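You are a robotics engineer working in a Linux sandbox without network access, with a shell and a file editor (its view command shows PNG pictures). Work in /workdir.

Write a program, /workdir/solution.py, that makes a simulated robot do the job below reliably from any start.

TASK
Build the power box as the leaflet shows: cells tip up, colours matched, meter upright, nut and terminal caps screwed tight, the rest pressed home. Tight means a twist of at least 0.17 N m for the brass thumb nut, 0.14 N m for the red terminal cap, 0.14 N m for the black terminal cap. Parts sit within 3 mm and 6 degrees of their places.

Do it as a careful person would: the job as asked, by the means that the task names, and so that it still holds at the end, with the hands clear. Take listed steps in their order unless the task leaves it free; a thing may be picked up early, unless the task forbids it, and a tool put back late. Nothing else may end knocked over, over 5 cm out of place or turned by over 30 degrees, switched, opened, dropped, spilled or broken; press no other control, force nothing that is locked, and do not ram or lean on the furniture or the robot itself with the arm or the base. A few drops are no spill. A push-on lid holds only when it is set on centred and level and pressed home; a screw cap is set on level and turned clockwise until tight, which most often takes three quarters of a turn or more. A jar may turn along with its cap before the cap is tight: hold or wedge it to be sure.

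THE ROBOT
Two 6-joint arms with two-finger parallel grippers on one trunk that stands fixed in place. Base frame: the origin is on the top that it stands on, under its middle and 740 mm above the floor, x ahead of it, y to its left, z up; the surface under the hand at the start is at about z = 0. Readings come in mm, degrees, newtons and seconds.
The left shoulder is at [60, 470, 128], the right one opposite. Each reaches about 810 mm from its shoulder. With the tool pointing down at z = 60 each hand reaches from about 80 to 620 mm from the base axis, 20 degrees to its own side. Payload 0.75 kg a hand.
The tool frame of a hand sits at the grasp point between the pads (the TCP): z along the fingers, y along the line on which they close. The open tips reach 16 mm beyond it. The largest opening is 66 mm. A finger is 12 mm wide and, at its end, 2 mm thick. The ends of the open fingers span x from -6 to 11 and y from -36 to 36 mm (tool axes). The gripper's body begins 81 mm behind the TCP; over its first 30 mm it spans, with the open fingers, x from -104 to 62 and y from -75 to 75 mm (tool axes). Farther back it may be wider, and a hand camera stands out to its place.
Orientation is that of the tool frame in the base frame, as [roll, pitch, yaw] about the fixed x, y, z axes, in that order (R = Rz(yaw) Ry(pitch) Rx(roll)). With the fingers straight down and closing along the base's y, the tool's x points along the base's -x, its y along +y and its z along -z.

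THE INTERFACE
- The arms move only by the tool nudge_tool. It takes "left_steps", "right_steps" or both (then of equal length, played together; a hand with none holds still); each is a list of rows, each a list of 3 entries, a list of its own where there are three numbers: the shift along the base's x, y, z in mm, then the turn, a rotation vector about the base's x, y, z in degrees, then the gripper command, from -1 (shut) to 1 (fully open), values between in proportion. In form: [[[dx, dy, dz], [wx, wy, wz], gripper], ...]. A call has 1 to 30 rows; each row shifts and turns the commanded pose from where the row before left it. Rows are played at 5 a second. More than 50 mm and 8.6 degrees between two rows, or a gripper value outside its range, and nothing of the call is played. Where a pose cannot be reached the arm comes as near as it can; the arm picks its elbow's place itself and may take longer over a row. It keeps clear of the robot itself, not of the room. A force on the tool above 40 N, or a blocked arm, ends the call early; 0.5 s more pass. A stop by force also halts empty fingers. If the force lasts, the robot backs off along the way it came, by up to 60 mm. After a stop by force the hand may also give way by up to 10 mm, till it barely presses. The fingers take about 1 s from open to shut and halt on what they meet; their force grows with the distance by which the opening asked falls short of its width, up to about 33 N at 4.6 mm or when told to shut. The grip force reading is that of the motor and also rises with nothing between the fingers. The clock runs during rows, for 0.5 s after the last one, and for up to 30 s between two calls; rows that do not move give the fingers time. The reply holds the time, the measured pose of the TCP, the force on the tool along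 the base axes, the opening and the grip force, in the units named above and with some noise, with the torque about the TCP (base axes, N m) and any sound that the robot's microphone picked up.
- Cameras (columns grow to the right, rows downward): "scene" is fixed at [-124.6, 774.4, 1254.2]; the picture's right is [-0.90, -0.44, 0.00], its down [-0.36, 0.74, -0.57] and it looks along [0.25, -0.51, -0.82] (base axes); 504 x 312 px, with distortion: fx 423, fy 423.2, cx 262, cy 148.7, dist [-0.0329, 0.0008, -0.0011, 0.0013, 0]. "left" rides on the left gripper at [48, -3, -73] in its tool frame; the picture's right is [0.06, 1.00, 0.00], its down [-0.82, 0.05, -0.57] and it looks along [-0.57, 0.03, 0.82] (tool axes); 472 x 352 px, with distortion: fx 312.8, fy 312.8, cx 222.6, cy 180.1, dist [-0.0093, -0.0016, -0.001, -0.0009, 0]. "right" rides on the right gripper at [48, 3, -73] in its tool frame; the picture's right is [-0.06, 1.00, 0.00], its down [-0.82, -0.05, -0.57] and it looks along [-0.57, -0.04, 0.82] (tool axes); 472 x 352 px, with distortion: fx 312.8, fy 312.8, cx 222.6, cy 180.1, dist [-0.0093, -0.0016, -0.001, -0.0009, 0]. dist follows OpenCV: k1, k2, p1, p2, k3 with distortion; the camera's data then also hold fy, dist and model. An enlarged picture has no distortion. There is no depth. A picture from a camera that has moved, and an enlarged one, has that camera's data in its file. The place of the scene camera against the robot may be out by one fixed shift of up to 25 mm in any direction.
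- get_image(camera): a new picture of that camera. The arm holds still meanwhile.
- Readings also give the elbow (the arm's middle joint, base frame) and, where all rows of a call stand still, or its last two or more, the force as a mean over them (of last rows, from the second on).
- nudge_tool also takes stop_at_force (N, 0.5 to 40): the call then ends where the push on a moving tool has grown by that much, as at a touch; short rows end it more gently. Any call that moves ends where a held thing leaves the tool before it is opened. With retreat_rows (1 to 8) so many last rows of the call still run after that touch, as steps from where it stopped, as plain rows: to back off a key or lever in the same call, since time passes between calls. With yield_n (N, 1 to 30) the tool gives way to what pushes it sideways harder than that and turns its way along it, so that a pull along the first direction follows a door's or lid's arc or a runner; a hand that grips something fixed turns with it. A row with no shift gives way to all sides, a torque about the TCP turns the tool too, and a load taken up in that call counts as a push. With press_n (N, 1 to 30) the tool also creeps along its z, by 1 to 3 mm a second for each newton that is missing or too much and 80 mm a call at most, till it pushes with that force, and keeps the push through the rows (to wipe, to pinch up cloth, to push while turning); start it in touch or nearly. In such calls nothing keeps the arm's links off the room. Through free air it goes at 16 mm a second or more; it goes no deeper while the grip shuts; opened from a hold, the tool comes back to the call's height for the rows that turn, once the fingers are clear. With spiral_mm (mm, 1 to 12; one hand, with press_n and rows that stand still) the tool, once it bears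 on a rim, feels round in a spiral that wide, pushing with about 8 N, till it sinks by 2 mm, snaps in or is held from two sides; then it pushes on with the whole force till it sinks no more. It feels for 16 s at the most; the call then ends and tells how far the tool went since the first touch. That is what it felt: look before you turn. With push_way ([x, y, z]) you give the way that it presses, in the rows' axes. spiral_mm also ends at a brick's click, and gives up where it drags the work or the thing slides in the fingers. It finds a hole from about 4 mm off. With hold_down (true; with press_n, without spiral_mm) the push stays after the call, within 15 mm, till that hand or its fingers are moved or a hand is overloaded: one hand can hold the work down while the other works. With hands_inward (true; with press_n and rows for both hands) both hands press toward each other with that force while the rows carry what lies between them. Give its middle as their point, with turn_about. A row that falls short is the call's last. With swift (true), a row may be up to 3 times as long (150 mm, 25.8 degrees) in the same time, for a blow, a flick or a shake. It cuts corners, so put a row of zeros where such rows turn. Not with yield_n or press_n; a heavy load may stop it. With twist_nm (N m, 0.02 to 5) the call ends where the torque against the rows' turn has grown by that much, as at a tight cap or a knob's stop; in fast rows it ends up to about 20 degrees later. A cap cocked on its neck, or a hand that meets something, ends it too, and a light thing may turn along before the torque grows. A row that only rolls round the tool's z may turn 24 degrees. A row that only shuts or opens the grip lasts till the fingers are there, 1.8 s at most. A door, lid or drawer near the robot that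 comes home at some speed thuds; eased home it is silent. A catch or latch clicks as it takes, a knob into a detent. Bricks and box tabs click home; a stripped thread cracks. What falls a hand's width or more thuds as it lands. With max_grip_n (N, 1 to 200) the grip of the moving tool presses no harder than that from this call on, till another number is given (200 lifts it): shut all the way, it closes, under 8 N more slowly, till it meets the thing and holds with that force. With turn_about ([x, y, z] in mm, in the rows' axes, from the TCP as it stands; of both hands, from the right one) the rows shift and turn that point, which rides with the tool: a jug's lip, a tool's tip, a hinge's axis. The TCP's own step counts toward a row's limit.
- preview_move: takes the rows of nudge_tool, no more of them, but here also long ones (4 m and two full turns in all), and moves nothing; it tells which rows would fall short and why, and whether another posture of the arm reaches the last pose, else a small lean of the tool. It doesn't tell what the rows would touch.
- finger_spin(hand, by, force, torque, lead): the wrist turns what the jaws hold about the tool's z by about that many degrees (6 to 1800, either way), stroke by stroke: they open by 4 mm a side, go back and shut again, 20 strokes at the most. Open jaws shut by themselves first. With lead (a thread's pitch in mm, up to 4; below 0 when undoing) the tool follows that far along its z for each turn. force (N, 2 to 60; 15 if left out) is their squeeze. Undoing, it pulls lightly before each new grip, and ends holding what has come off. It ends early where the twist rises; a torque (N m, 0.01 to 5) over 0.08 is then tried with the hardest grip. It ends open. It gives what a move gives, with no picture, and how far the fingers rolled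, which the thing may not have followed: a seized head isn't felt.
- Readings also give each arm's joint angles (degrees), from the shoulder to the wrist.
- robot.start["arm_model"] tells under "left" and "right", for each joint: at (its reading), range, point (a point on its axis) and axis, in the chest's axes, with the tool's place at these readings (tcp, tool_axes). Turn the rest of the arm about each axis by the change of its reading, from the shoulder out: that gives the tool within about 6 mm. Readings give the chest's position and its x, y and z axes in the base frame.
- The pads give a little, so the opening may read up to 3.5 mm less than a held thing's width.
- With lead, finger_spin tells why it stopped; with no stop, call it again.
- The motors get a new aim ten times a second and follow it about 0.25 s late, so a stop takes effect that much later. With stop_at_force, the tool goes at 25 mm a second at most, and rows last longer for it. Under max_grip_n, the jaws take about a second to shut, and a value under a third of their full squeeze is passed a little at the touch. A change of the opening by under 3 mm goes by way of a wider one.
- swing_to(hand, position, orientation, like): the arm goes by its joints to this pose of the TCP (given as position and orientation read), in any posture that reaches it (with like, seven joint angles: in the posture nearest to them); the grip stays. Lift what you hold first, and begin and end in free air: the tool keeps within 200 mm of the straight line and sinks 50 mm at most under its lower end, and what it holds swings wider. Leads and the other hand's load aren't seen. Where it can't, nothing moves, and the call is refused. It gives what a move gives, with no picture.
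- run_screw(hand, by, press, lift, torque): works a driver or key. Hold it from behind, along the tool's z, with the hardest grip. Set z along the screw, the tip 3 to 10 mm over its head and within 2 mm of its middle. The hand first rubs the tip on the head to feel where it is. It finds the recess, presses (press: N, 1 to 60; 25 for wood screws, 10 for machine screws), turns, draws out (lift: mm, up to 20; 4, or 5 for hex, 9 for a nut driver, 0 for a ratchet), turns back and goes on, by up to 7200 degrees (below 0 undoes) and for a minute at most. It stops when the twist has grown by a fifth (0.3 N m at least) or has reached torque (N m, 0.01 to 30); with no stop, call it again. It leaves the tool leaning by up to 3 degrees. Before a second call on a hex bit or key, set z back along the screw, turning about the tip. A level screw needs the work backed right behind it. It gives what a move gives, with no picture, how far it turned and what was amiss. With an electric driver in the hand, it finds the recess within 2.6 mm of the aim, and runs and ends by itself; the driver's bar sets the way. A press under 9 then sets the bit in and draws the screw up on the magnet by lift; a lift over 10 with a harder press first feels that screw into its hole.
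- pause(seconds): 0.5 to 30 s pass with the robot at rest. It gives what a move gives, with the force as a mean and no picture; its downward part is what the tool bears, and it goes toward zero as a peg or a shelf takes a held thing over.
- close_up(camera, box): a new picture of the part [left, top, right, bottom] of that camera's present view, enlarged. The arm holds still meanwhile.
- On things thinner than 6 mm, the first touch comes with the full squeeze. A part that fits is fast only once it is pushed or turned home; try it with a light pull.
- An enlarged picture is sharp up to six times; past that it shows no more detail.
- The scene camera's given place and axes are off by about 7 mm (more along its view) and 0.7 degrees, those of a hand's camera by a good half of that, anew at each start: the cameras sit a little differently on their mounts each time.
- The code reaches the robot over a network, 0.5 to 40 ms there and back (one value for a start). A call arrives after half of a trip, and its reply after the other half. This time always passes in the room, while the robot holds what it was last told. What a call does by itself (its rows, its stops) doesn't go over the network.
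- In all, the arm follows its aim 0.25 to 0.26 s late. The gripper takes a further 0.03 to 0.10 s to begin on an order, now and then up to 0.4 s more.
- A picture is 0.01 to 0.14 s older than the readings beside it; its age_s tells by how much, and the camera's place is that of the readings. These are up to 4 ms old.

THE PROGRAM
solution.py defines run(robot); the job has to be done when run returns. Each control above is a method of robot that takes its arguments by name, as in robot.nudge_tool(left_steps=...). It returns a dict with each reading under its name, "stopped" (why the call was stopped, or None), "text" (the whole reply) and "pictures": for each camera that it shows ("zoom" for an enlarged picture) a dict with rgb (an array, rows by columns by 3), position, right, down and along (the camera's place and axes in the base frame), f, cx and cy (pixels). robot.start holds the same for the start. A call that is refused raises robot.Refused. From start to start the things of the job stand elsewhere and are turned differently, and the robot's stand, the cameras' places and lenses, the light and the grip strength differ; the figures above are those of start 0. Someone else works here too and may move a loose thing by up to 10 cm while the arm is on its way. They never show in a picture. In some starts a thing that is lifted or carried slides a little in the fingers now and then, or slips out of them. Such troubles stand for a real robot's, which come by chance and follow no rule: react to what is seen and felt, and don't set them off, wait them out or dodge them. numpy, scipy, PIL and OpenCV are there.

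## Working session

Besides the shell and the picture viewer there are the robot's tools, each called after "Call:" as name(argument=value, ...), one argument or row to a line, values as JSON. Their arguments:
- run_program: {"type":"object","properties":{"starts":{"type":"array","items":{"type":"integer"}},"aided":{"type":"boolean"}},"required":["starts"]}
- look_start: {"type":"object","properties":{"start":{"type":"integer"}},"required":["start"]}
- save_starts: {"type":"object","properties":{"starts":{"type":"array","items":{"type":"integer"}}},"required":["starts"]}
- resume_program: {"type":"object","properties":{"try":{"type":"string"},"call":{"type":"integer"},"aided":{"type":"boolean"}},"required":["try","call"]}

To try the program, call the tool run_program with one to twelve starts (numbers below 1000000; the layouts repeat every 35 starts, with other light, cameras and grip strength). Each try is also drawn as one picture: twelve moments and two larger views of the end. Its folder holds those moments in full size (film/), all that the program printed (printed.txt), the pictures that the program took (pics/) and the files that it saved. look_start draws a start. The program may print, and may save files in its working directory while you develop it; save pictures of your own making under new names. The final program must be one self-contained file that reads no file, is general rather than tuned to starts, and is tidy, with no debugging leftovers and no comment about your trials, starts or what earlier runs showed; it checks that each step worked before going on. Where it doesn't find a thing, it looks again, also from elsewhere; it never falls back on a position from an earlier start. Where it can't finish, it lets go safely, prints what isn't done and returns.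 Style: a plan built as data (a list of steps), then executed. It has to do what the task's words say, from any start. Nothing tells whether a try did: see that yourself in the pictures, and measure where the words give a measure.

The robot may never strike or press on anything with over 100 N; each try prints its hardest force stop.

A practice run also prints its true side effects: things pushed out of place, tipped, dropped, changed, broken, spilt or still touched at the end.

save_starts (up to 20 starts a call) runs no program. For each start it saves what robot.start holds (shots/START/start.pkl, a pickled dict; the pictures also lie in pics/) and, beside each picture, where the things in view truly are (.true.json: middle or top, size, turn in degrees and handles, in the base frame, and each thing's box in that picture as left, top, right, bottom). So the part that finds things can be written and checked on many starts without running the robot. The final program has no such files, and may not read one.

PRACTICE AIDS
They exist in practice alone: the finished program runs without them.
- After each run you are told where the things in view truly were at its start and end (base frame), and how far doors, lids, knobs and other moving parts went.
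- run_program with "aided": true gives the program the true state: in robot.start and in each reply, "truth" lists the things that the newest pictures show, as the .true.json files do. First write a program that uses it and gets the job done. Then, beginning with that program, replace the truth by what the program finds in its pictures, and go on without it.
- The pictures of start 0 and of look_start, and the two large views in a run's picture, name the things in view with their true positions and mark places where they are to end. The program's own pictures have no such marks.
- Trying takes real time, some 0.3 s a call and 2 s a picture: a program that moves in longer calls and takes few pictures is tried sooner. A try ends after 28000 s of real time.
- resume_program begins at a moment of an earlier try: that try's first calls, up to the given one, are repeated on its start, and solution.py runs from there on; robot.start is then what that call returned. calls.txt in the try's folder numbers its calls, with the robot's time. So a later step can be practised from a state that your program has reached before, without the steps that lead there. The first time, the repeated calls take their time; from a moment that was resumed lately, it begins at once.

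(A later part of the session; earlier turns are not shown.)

View /tmp/a.png

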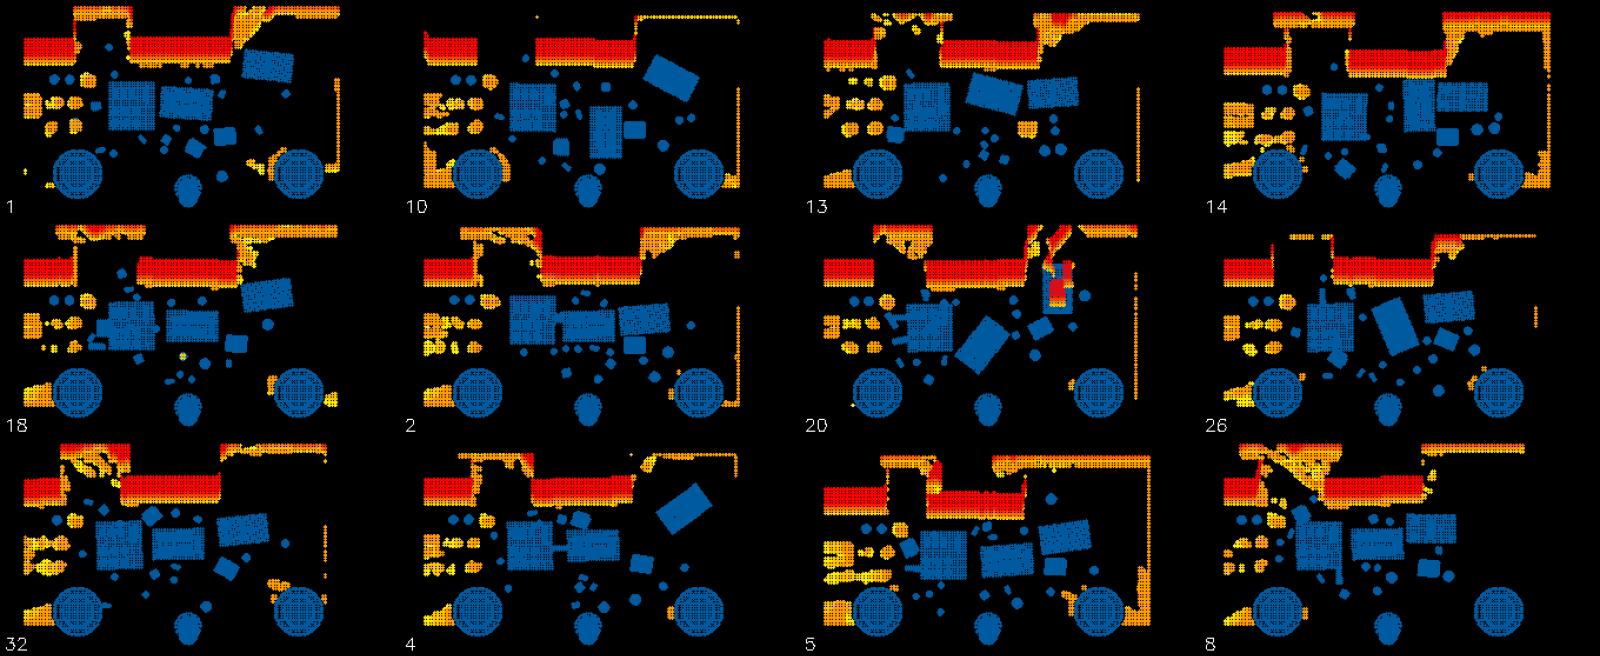

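```bash
cd /workdir && wc -l src/*.py && cat build.sh && cat /tmp/tail.py && cat src/x_truth.py src/x_debug.py src/m_plan.py
```

```text
   142 src/a_geom.py
   130 src/b_shape.py
    58 src/c_jaws.py
    53 src/c_parts.py
   306 src/d_vision.py
   278 src/e_arm.py
    59 src/f_calib.py
    94 src/g_kinds.py
   124 src/h_bench.py
    14 src/head.py
   123 src/i_route.py
   201 src/j_find.py
   263 src/k_scout.py
    37 src/kin0.py
   474 src/l_skills.py
    20 src/m_plan.py
   128 src/old_geom.py
    22 src/x_debug.py
    54 src/x_simple.py
    70 src/x_truth.py
  2650 total
#!/bin/bash
# dev build: build.sh tail.py
cd /workdir; cat src/head.py src/x_debug.py src/[a-m]_*.py src/x_truth.py $1 > solution.py; python3 -m py_compile solution.py
def tips(B):
    arm=B.arms[0];place=max(free_places(B.bench,B.bench.named('cell')[0]),key=lambda p:min(p[1],150)-abs(p[0][1]-200)*.3)[0];p=np.array([*place,0.])
    for lean in (0,-30,30):
        arm.grip=0;T=pose(rz(heading(p-SHOULDER['left']))@DOWN@ry(lean),p)@shift(z=-TIP)
        if B.bench.room(B.bench.cloud(),T,0)<8 or arm.leeway(arm.joints_for(T))<2: continue
        B.bench.travel(arm,arm.joints_for(shift(z=35)@T),1);arm.follow(arm.line(shift(z=14)@T),pace=.3);arm.sink(arm.tool[2,3]-T[2,3]+3);arm.push(3,TIP*EZ)
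        LOG('TIPS',lean,arm.tool[2,0],apply(arm.tool,TIP*EZ),arm.bearing());B.handler.withdraw(arm,40)
def run(robot):
    import os;s=int(os.getcwd().split('start')[-1])
    if s in (13,4,8,10): DBG['witness']=True;dev_run(robot,skip=14,hook=tips)
    elif s in (1,14,20,32): dev_run(robot,skip=8,upto=15)
    else: dev_run(robot,upto=8)
NAMES={'power box base':'base','power box hood':'hood','battery cell':'cell','contact plate':'plate','brass thumb nut':'nut','finned charger':'charger','switch knob':'knob','charging outlet':'outlet','volt meter':'meter','red terminal cap':'red cap','black terminal cap':'black cap'}
def thing_from_truth(t):
    k=KINDS.get(NAMES.get(t['name'],t['name']))
    if k is None: return None
    R=rz(t['yaw'])@ry(t['tilt']);return Thing(k,pose(R,np.array(t['centre'])-R@k.shape.middle-[0,0,.5*(k.shape.high[2]%2>.5)]))
def dev_leaflet():
    return np.array([(495+z*.4,y,z) for y in range(-230,260,14) for z in range(0,260,14)],float)
class Spy:
    """keeps the newest truth"""
    def __init__(s,robot): s.robot=robot;s.start=robot.start;s.Refused=robot.Refused;DBG['truth']=robot.start.get('truth',[]);DBG['all']={}
    def __getattr__(s,n):
        def f(**k):
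            r=getattr(s.robot,n)(**k)
            if r.get('truth'):
                DBG['truth']=r['truth']
                for t in r['truth']: DBG['all'][t['name'],tuple(t['centre'])]=t
            return r
        return f
def TRUTH(arm,thing,carrier,place):
    arm and arm.look();T=[(thing_from_truth(t),t) for t in DBG['truth']]
    c=[x for x in T if x[0] and x[0].kind is carrier.kind];m=[x for x in T if x[0] and x[0].kind is thing.kind]
    if c and m:
        d=[(apply(inv(c[0][0].T),x[0].middle)-place-thing.shape.middle,x[1]) for x in m];d=min(d,key=lambda x:norm(x[0]))
        LOG('  TRUTH',thing.kind.name,d[0],'yaw',d[1]['yaw'],'tilt',d[1]['tilt'],d[1]['foot_top_z'],'carrier',c[0][1]['centre'],c[0][1]['yaw'])
def WITNESS(site,arm,tag):
    o=[a for a in site.bench.arms if a is not arm][0];thing=arm.held or site.thing
    if DBG.get('witness'):
        DBG['tag']='w'+tag;v=o.look(apply(site.frame,thing.shape.middle*.5),280 if thing.shape is HOOD else 170);DBG['tag']=None
        FIT(v,site.carrier.kind,site.carrier.T);FIT(v,thing.kind,arm.tool@arm.hold if arm.held else thing.T);LOG('  witness',tag,v.number)
    TRUTH(None,thing,site.carrier,site.step.place)
def dev_run(robot,run=None,call=None,upto=99,skip=0,hook=None):
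    if run: B,first=dev_resume(robot,run,call)
    else: B=Builder(Spy(robot));B.prepare();first=skip
    if hook: hook(B)
    for i,step in list(enumerate(PLAN))[first:upto]:
        CHECKPOINT(B,i);LOG('=====',i,step.part)
        try: B.carry_out(step)
        except Failed as e:
            LOG('GAVE UP',e);print('gave up',step.part,e)
            try: B.recover(e)
            except Failed: pass
            if any(a.held for a in B.arms) or step.part in('hood','plate'): return B
    CHECKPOINT(B,99)
    if 'hood' in B.sites: B.sites['hood'].revisit()
    for a in B.arms:
        if not a.parked: B.bench.travel(a,a.home)
    return B
def CHECKPOINT(B,i):
    T=B.bench.things;ix=lambda t:None if t is None else T.index(t);arrays=lambda o:{k:v for k,v in vars(o).items() if isinstance(v,np.ndarray)}
    d=dict(step=i,calls=DBG['calls'],things=[{**{k:v for k,v in vars(t).items() if k not in('shape',)},'kind':t.kind.name,'carrier':ix(t.carrier)} for t in T],
        arms=[{**{k:v for k,v in vars(a).items() if k not in('robot','lens','reply','heard')},'held':ix(a.held)} for a in B.arms],bench=arrays(B.bench),scout=arrays(B.scout))
    with open('states.pkl','ab') as f: pickle.dump(d,f)
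def each(path):
    try:
        f=open(path,'rb')
        while True: yield pickle.load(f)
    except (EOFError,FileNotFoundError): return
def dev_resume(robot,run,call):
    robot=Spy(robot);st=dict(robot.start)
    if 'left_position' not in st: st=robot.pause(seconds=.5);DBG['calls']+=1
    st['pictures']={h:robot.get_image(camera=h)['pictures'][h] for h in HANDS};robot.start=st;DBG['calls']+=2+call
    B=Builder(robot)
    d=[d for d in each(f'/workdir/runs/{run}/states.pkl') if d['calls']<=call][-1]
    T=B.bench.things=[Thing(KINDS[t['kind']],t['own']) for t in d['things']];get=lambda i:None if i is None else T[i]
    for t,s in zip(T,d['things']): vars(t).update(s,kind=t.kind,carrier=get(s['carrier']))
    for a,s in zip(B.arms,d['arms']): vars(a).update(s,held=get(s['held']));a.note(st)
    vars(B.bench).update(d['bench']);vars(B.scout).update(d['scout'])
    return B,d['step']
def TELL(arm,*names):
    arm.look();LOG('  TELL',[(t['name'][-6:],t['centre'],t['yaw'],t['tilt'],t['foot_top_z']) for t in DBG['truth'] if any(n in t['name'] for n in names)])
import time,pickle,re
np.set_printoptions(suppress=True,precision=2,linewidth=200)
DBG=dict(calls=0,t=0,views=0,quiet=False)
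def LOG(*a):
    if DBG['quiet']: return
    with open('log.txt','a') as f: print('%4d %6.1f'%(DBG['calls'],DBG['t']),*[round(float(x),2) if isinstance(x,float) else x for x in a],file=f)
def TRACE(arm,control,arguments):
    DBG['calls']+=1;DBG['t']=arm.reply['t']
    extra=[l for l in arm.reply['text'].split('\n') if l.strip() and 'joints allow' not in l and not re.match(r'(t|left_[a-z_ ]+|right_[a-z_ ]+|chest \w+):',l)]
    with open('trace.pkl','ab') as f: pickle.dump(dict(call=DBG['calls'],hand=arm.hand,control=control,args=arguments,aim=arm.aim.copy(),q=arm.q.copy(),held=arm.held and arm.held.kind.name,tag=DBG.get('tag'),reply={k:v for k,v in arm.reply.items() if k not in('pictures','truth')}),f)
    a={k:(len(v) if k.endswith('steps') else v) for k,v in arguments.items()}
    LOG('      >',control[:6],a,arm.tool[:3,3],'F',arm.force,'M',arm.reply[arm.hand+'_torque'],'w',arm.opening,arm.reply[arm.hand+'_grasp_force'],'STOP '+arm.reply['stopped'] if arm.reply['stopped'] else '',' / '.join(extra)[:400])
def KEEP(arm,view):
    DBG['calls']+=1;view.number=DBG['views'];DBG['views']+=1
    with open('views.pkl','ab') as f:
        pickle.dump(dict(png=cv2.imencode('.png',view.rgb)[1],f=view.f,cx=view.centre[0]+PIXEL_ORIGIN,cy=view.centre[1]+PIXEL_ORIGIN,right=view.read[:3,0],down=view.read[:3,1],along=view.read[:3,2],position=view.read[:3,3],q=view.q,opening=view.opening,hand=arm.hand,errors=arm.errors.copy(),given=arm.given_mount,call=DBG['calls'],tag=DBG.get('tag')),f)
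def PS(T):
    return '[%.1f %.1f %.1f | %.1f %.1f %.1f]'%(*T[:3,3],*Rotation.from_matrix(T[:3,:3]).as_euler('xyz',degrees=True))
import warnings;warnings.filterwarnings('ignore','Gimbal')
def FIT(view,kind,T):
    if DBG['quiet']: return
    with open('fits.pkl','ab') as f: pickle.dump((view.number,kind.name,T),f)
# ---------------------------------------------------------------- the plan

Step = namedtuple("Step", "part onto place depth snaps twist", defaults=(False, None))

PLAN = [
    *[Step("cell", "base", (x, y, 20), 17.5) for x, y in CELL_PLACES],
    Step("plate", "base", (-51, 0, 85), 21),
    Step("nut", "base", (-51, 0, 93), 13, twist=0.17),
    *[Step(f"{name} fuse", "base", (x, -27, 21), 11, snaps=True) for name, (x, _) in FUSE_PLACES.items()],
    *[Step("relay", "base", (x, 26, 22), 10, snaps=True) for x in (11, 44)],
    Step("charger", "base", (80, 0, 20), 12, snaps=True),
    Step("hood", "base", (0, 0, 12), 8, snaps=True),
    Step("knob", "hood", (36, 0, 104), 12, snaps=True),
    Step("outlet", "hood", (74, -28, 90), 14, snaps=True),
    Step("meter", "hood", (74, 28, 90), 14, snaps=True),
    Step("red cap", "hood", (-70, -30, 107), 12, twist=0.14),
    Step("black cap", "hood", (-70, 30, 107), 12, twist=0.14),
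]
```

```bash
cd /workdir && cat src/k_scout.py
```

```text
# ---------------------------------------------------------------- looking around

TABLE = np.array([(x, y, 15.0) for x in range(20, 631, 30) for y in range(-740, 561, 30)
                  if 130 < min(math.hypot(x - s[0], y - s[1]) for s in SHOULDER.values()) < 690 and math.hypot(x, y) > 70])
MAP_STEP = 8
MAP = np.moveaxis(np.mgrid[-80:780:MAP_STEP, -900:760:MAP_STEP, :1][..., 0], 0, -1).astype(float)
SMALL = [kind for kind in KINDS.values() if kind.shape.radius < 100]
SURE, LIKELY, PLAUSIBLE = 0.63, 0.5, 0.42


class Scout:
    """Keeps the bench's list of things up to date. Stock tells how many there are of each kind."""

    def __init__(self, bench, stock):
        self.bench, self.arms, self.stock = bench, bench.arms, stock
        self.outlooks = {arm: self.list_outlooks(arm) for arm in self.arms}
        self.views, self.refuted, self.searches = [], [], Counter()

    @staticmethod
    def list_outlooks(arm):
        """Joint positions to look from, the camera's place at each, and which cells of the table it sees well."""
        points = itertools.product((120, 240, 360, 480), arm.side * np.arange(0, 661, 110), [0])
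        q, cameras = map(np.concatenate, zip(*(arm.gazes(np.array(p), (400, 480), (-15, 5, 20)) for p in points)))
        lens, sees = copy.copy(arm.lens), []
        lens.hidden = grown(lens.hidden, 22)
        for lens.camera in cameras:
            rays = TABLE - lens.camera[:3, 3]
            sees.append(lens.shows(lens.project(TABLE), 25) & (unit(rays)[:, 2] < -0.74) & (TABLE[:, 1] * arm.side > -200))
        return q, cameras[:, :3, 3], np.array(sees)

    def tour(self, cells, stations):
        """Takes the cameras around till the cells have been in view, keeping off the stations that were used before.
        Yields a picture from each place."""
        wanted, least = cells.astype(float), 0.015 * cells.sum()
        while True:
            choices = []
            for arm in (arm for arm in self.arms if not arm.held):
                q, eyes, sees = self.outlooks[arm]
                gain = sees @ wanted * np.all([norm(eyes - eye) > 50 for eye in stations], 0)
                worth = gain / (300 + 250 * arm.parked + np.abs(q - arm.q).max(1))
                choices.append((worth.max(), gain[worth.argmax()], arm, worth.argmax()))
            _, gain, arm, best = max(choices, key=lambda choice: choice[0])
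            if gain <= least:
                return
            q, eye, sees = (column[best] for column in self.outlooks[arm])
            stations.append(eye)
            if self.visit(arm, q):
                wanted[sees] = 0
                yield arm.look()

    def visit(self, arm, q, opening=WIDEST):
        arm.grip = opening
        try:
            self.bench.travel(arm, q, rest=1)
        except Failed:
            return False
        return True

    def calibrate(self):
        """Finds the base and calibrates both arms on it."""
        stations, base = [], None
        for view in itertools.chain(*(self.tour(norm(TABLE - [330, 0, 0]) < reach, stations) for reach in (220, 400, 900))):
            view.arm.gains = white_balance([view])
            base = spot_base(Chart(view))
            if base is not None:
                break
        else:
            raise Failed("the base was not found")
        close, views = [], []
        for arm in sorted(self.arms, key=lambda arm: arm.parked):
            options = arm.gazes(base[:3, 3] + 20 * EZ, (330, 420, 520), (10, 25, 40, 55))[0]
            options, chosen, whole = options[np.abs(options[:, 5]) < 120], [arm.q], []
            for _ in range(5):
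                chosen.append(options[np.argmax(np.min([norm((options - q) * [2, 2, 1, 1, 1, 0.6]) for q in chosen], 0))])
            for q, opening in zip(sorted(chosen[1:], key=lambda q: -q[5] * arm.q[5]), (WIDEST, 30, WIDEST, WIDEST, WIDEST)):
                if not self.visit(arm, q, opening):
                    continue
                if opening < WIDEST:
                    whole.append(arm.look())
                    arm.open(WIDEST)
                whole.append(arm.look())
                arm.gains = white_balance(whole)
                spotted = spot_base(Chart(whole[-1]))
                base = base if spotted is None else spotted
                close.append((arm.look(base[:3, 3] + 30 * EZ, 240), base))
            calibrate_mount(arm, whole)
            views += whole
        base = calibrate_joints(self.arms, [s for s in (sight_base(view, T, True) for view, T in close) if s], base)
        base = calibrate_joints(self.arms, [s for s in (sight_base(view, base, False) for view, _ in close) if s], base)
        LOG("calib", DBG["calib"], PS(base))  #DBG
        self.bench.things = [Thing(KINDS["base"], base)]
        self.views = [view.arm.adopt(view) for view in views]

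    def map_table(self):
        """Takes the table's ends for walls, what hides its far side for propped leaflets, and other strangers for heaps."""
        bench, known = self.bench, self.certain()
        space = MAP + np.multiply.outer([0, 20, 40], EZ)[:, None, None]
        paints = np.array([Chart(view, known).at(view.project(np.vstack(space))) for view in self.views])
        seen, wood, card = (mask.sum(0).reshape(space.shape[:3]) for mask in (paints != UNSEEN, among(WOOD)[paints], among(CARD)[paints]))
        parts = np.vstack([ROBOT_BODY] + [apply(thing.T, thing.shape.cloud) for thing in bench.things if thing.score > LIKELY])
        explained = cKDTree(parts[:, :2]).query(MAP[..., :2], distance_upper_bound=14)[0] < 14
        regions = ndimage.label(ndimage.binary_opening(wood[0] > 0.1 * seen[0]))[0]
        table = regions == np.bincount(regions[regions > 0]).argmax()
        bench.low[1], bench.high[0] = min(MAP[table, 1].min(), -570), max(MAP[table, 0].max(), 650)
        for arm in self.arms:
            arm.wall = max(arm.wall, (arm.side * (MAP[table, 1] - SHOULDER[arm.hand][1])).max())
        beyond = ~ndimage.binary_fill_holes(table | explained)
        beyond = beyond[tuple(ndimage.distance_transform_edt((seen[0] == 0) & ~explained, return_indices=True)[1])]
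        beyond = ndimage.binary_opening(beyond & (MAP[..., 0] > 430), np.ones((2, 2)))
        height = 2.5 * (MAP[..., 0] - np.maximum.accumulate(np.where(beyond, 0, MAP[..., 0])))
        heaps = ndimage.binary_opening((wood + 0.6 * card < 0.34 * seen) & ~explained & ~beyond, np.ones((1, 2, 2)))
        heaps[2] &= heaps[1]
        clutter = np.vstack([(MAP + height[..., None] * EZ)[beyond & (height < 290)], space[heaps] + 10 * EZ])
        bench.clutter = clutter[(clutter[:, 0] > 0) & (bench.indoors(clutter) > 0)]
        bench.doubtful = MAP[~table & ~explained]

    def take_stock(self):
        self.survey(self.stock)
        self.map_table()
        for thing in self.bench.things:
            rolls = thing.kind.round and thing.shape is not CELL and thing.T[2, 2] < 0.9
            thing.plain = thing.shape.radius > 45 or (thing.score >= SURE and not rolls and not self.bench.uneven(thing.T[:3, 3]))

    def ranked(self, name):
        """The things of a kind that are most likely the real ones."""
        return sorted(self.bench.named(name), key=lambda thing: -thing.score)[:self.stock.get(name, 4)]

    def certain(self, *without):
        return [(thing.shape, thing.T) for thing in self.bench.standing(*without)
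                if thing.score >= (SURE if thing.kind in SMALL else PLAUSIBLE) and thing in self.ranked(thing.kind.name)]

    def enter(self, thing):
        """Lists a thing that was seen, unless a better sighting claims its place."""
        if thing:
            thing.score -= 0.08 * sum(other.kind is thing.kind and clash(other, thing) for other in self.refuted)
            rivals = [other for other in self.bench.standing() if clash(other, thing)]
            weight = {other: other.score + (other.kind not in SMALL) for other in [thing, *rivals]}
            if thing.score >= PLAUSIBLE and max(weight, key=weight.get) is thing:
                self.bench.things = [other for other in self.bench.things if other not in rivals] + [thing]

    def scan(self, view):
        """Lists what a view shows. Small parts are told apart in enlarged pictures."""
        bench, tried = self.bench, []
        self.views.append(view)
        for kind in (KINDS["hood"], KINDS["tray"]):
            if not any(thing.score > 0.9 for thing in bench.named(kind.name)):
                known = [body for body in self.certain() if body[0] is not kind.shape]
                chart = Chart(view, known)
                for patch, kinds in leads(chart, [kind]):
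                    self.enter(identify(bench, [chart], kinds, patch, known))

        def fresh(chart):
            for patch, kinds in leads(chart, SMALL):
                place = chart.view.on_level(patch.pixel, 20)
                if chart.at(patch.pixel[None, None])[0, 0] != UNSEEN and not any(
                        colours == patch.colours and norm(place - other) < 12 for colours, other in tried):
                    yield patch, kinds, place

        for _, _, centre in fresh(Chart(view, self.certain())):
            chart = Chart(view.arm.look(centre, 140), self.certain())
            for patch, kinds, place in fresh(chart):
                tried.append((patch.colours, place))
                thing = identify(bench, [chart], kinds, patch, self.certain())
                self.enter(thing)
                if thing and thing.score >= SURE:
                    chart.strike(thing.shape, thing.T)

    def survey(self, names, near=None):
        """Looks around, first near a place if one is given, till all parts of these kinds have been seen."""
        def complete(level):
            return all(sum(thing.score >= level for thing in self.bench.named(name)) >= self.stock[name] for name in names)

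        stations, everywhere = [], np.ones(len(TABLE), bool)
        rounds = [] if near is None else [norm(TABLE[:, :2] - near[:2]) < reach for reach in (120, 120, 220)]
        for cells in rounds + [everywhere] * 3:
            for view in self.tour(cells, stations):
                self.scan(view)
                if near is not None and complete(SURE):
                    break
            if complete(LIKELY):
                break
        self.bench.things = [thing for thing in self.bench.things if thing in self.ranked(thing.kind.name) or thing.score >= SURE]
        LOG("survey", len(stations), ["%s %.2f %d,%d%s" % (t.kind.name, t.score, *t.middle[:2], " lying" * int(t.T[2, 2] < .9)) for t in self.bench.things if t.score < 1])  #DBG

    def study(self, thing, carrier=None):
        """Looks at a part from above and from two sides to learn for sure what it is and how it lies."""
        bench, others, charts = self.bench, self.certain(thing), []
        arm = min(self.arms, key=lambda arm: norm(thing.middle - SHOULDER[arm.hand]) + 100 * arm.parked)
        q, cameras = arm.gazes(thing.middle, (280, 340, 400), range(-30, 46, 15))
        ways = unit(cameras[:, :3, 3] - thing.middle)
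        bother = np.isfinite(render(others, thing.middle, ways)[0]) / 2 + norm(cameras[:, :3, 3] - thing.middle) / 3000
        fresh, apart = ways[:, 2], np.ones(len(q))
        for _ in range(3):
            best = np.argmax(fresh - bother - np.abs(q - arm.q).max(1) / 1500)
            fresh = apart = np.minimum(apart, np.minimum(norm(ways - ways[best]), 0.6))
            if self.visit(arm, q[best]):
                view = arm.look(thing.middle, 2 * thing.shape.radius + (110 if carrier else 60))
                if carrier:
                    found = fit([view], carrier.shape, carrier.T, spread(2, 0.5), bench.bodies(carrier), start=slid(view, carrier.shape, carrier.T, 6)[0])
                    view.camera = carrier.T @ inv(found.T) @ view.camera
                charts.append(Chart(view, others))
        if not charts:
            raise Failed(f"the {thing.kind.name} cannot be looked at")
        sightings = [identify(bench, charts[i:] + charts[:i], kinds, patch, others) for i, chart in enumerate(charts[:2])
                     for patch, kinds in leads(chart, SMALL if thing.score < SURE else [thing.kind])
                     if norm(chart.view.on_level(patch.pixel, thing.middle[2]) - thing.middle) < 35]
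        self.confirm(thing, charts, sightings, others)
        bench.clutter = bench.clutter[(thing.shape.distance(apply(inv(thing.T), bench.clutter * [1, 1, 0] + thing.middle * EZ)) > 12)]
        thing.plain = True

    def confirm(self, thing, charts, sightings, others, reach=4.0):
        """Gives a part the pose that fits the charts best, unless they show nothing or something else there."""
        before, found = thing.T, examine(self.bench, charts, thing.kind, thing.T, others, reach)
        score = found.score + 0.06 if thing.plain else found.score * (0.45 + 0.55 * found.share)
        best = max((other for other in [Thing(thing.kind, found.T, score), *sightings] if other and norm(other.middle - thing.middle) < 40),
                   key=lambda other: other.score, default=Thing(thing.kind, before, 0.0))
        LOG("  locate" if thing.plain else "  STUDY", thing.kind.name, "view", charts[0].view.number, found.score, found.share, "known", thing.score, "best", best.kind.name, best.score, change_between(before, best.T, thing.shape.middle), PS(best.T))  #DBG
        [FIT(chart.view, best.kind, best.T) for chart in charts]  #DBG
        if best.kind is not thing.kind or best.score < np.clip(1 - thing.score, 0.38, 0.47):
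            self.refuted.append(thing)
            raise Lost(thing, "is not where it was seen")
        alike = (best.T @ pose(rz(turn)) for turn in range(0, 360, thing.kind.period))
        thing.T, thing.score = min(alike, key=lambda T: norm(gap(before, T)[1])), max(thing.score, best.score, SURE)

    def search(self, name):
        """Looks the whole table over anew for a kind of part of which none is left in the list."""
        self.searches[name] += 1
        if self.searches[name] > 2:
            raise Failed(f"no {name} was found")
        self.bench.things = [thing for thing in self.bench.things
                             if thing.carrier or thing.kind not in SMALL or thing.score >= SURE * self.searches[name]]
        self.survey(self.stock)

    def recover(self, thing):
        """Finds a thing again that is not where it was."""
        if thing.shape is BASE or (thing.shape is HOOD and thing.carrier):
            return self.follow_base(thing)
        self.bench.things = [other for other in self.bench.things if other is not thing]
        self.survey([thing.kind.name], thing.middle)

    def follow_base(self, carrier):
        """Finds the base with all that is built onto it, by the edges of the base or of its hood."""
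        bench, stations = self.bench, []
        parts = [prism._replace(x=prism.x + x, y=prism.y + y, z0=prism.z0 + z, z1=prism.z1 + z, holes=())
                 for thing in bench.things if thing.carrier is carrier
                 for (x, y, z), prism in itertools.product([thing.own[:3, 3]], thing.shape.prisms[:2])]
        whole = Shape(*carrier.shape.prisms, *parts)
        for reach in (100, 100, 150, 150, 250):
            for view in self.tour(norm(TABLE[:, :2] - carrier.T[:2, 3]) < reach, stations):
                chart = Chart(view)
                T = max((chart.match(whole, carrier.T @ pose(rz(turn)), 130) for turn in range(-48, 49, 6)),
                        key=lambda match: match.score).T
                close, others = view.arm.look(apply(T, whole.middle), 260), [(Shape(*parts), T)] if parts else []
                T = max((slid(close, carrier.shape, T @ pose(rz(turn)), 15, others) for turn in range(-6, 7, 2)),
                        key=lambda found: found[1])[0]
                found = fit([close], carrier.shape, T, spread((10, 10, 3), (0.3, 0.3, 3)), others, reaches=(8, 5, 3))
                LOG("follow", close.number, found.score, PS(found.T), "was", PS(carrier.T))  #DBG
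                if found.score > 0.4:
                    carrier.T = found.T
                    return
        raise Lost(carrier, "was not found again")
```

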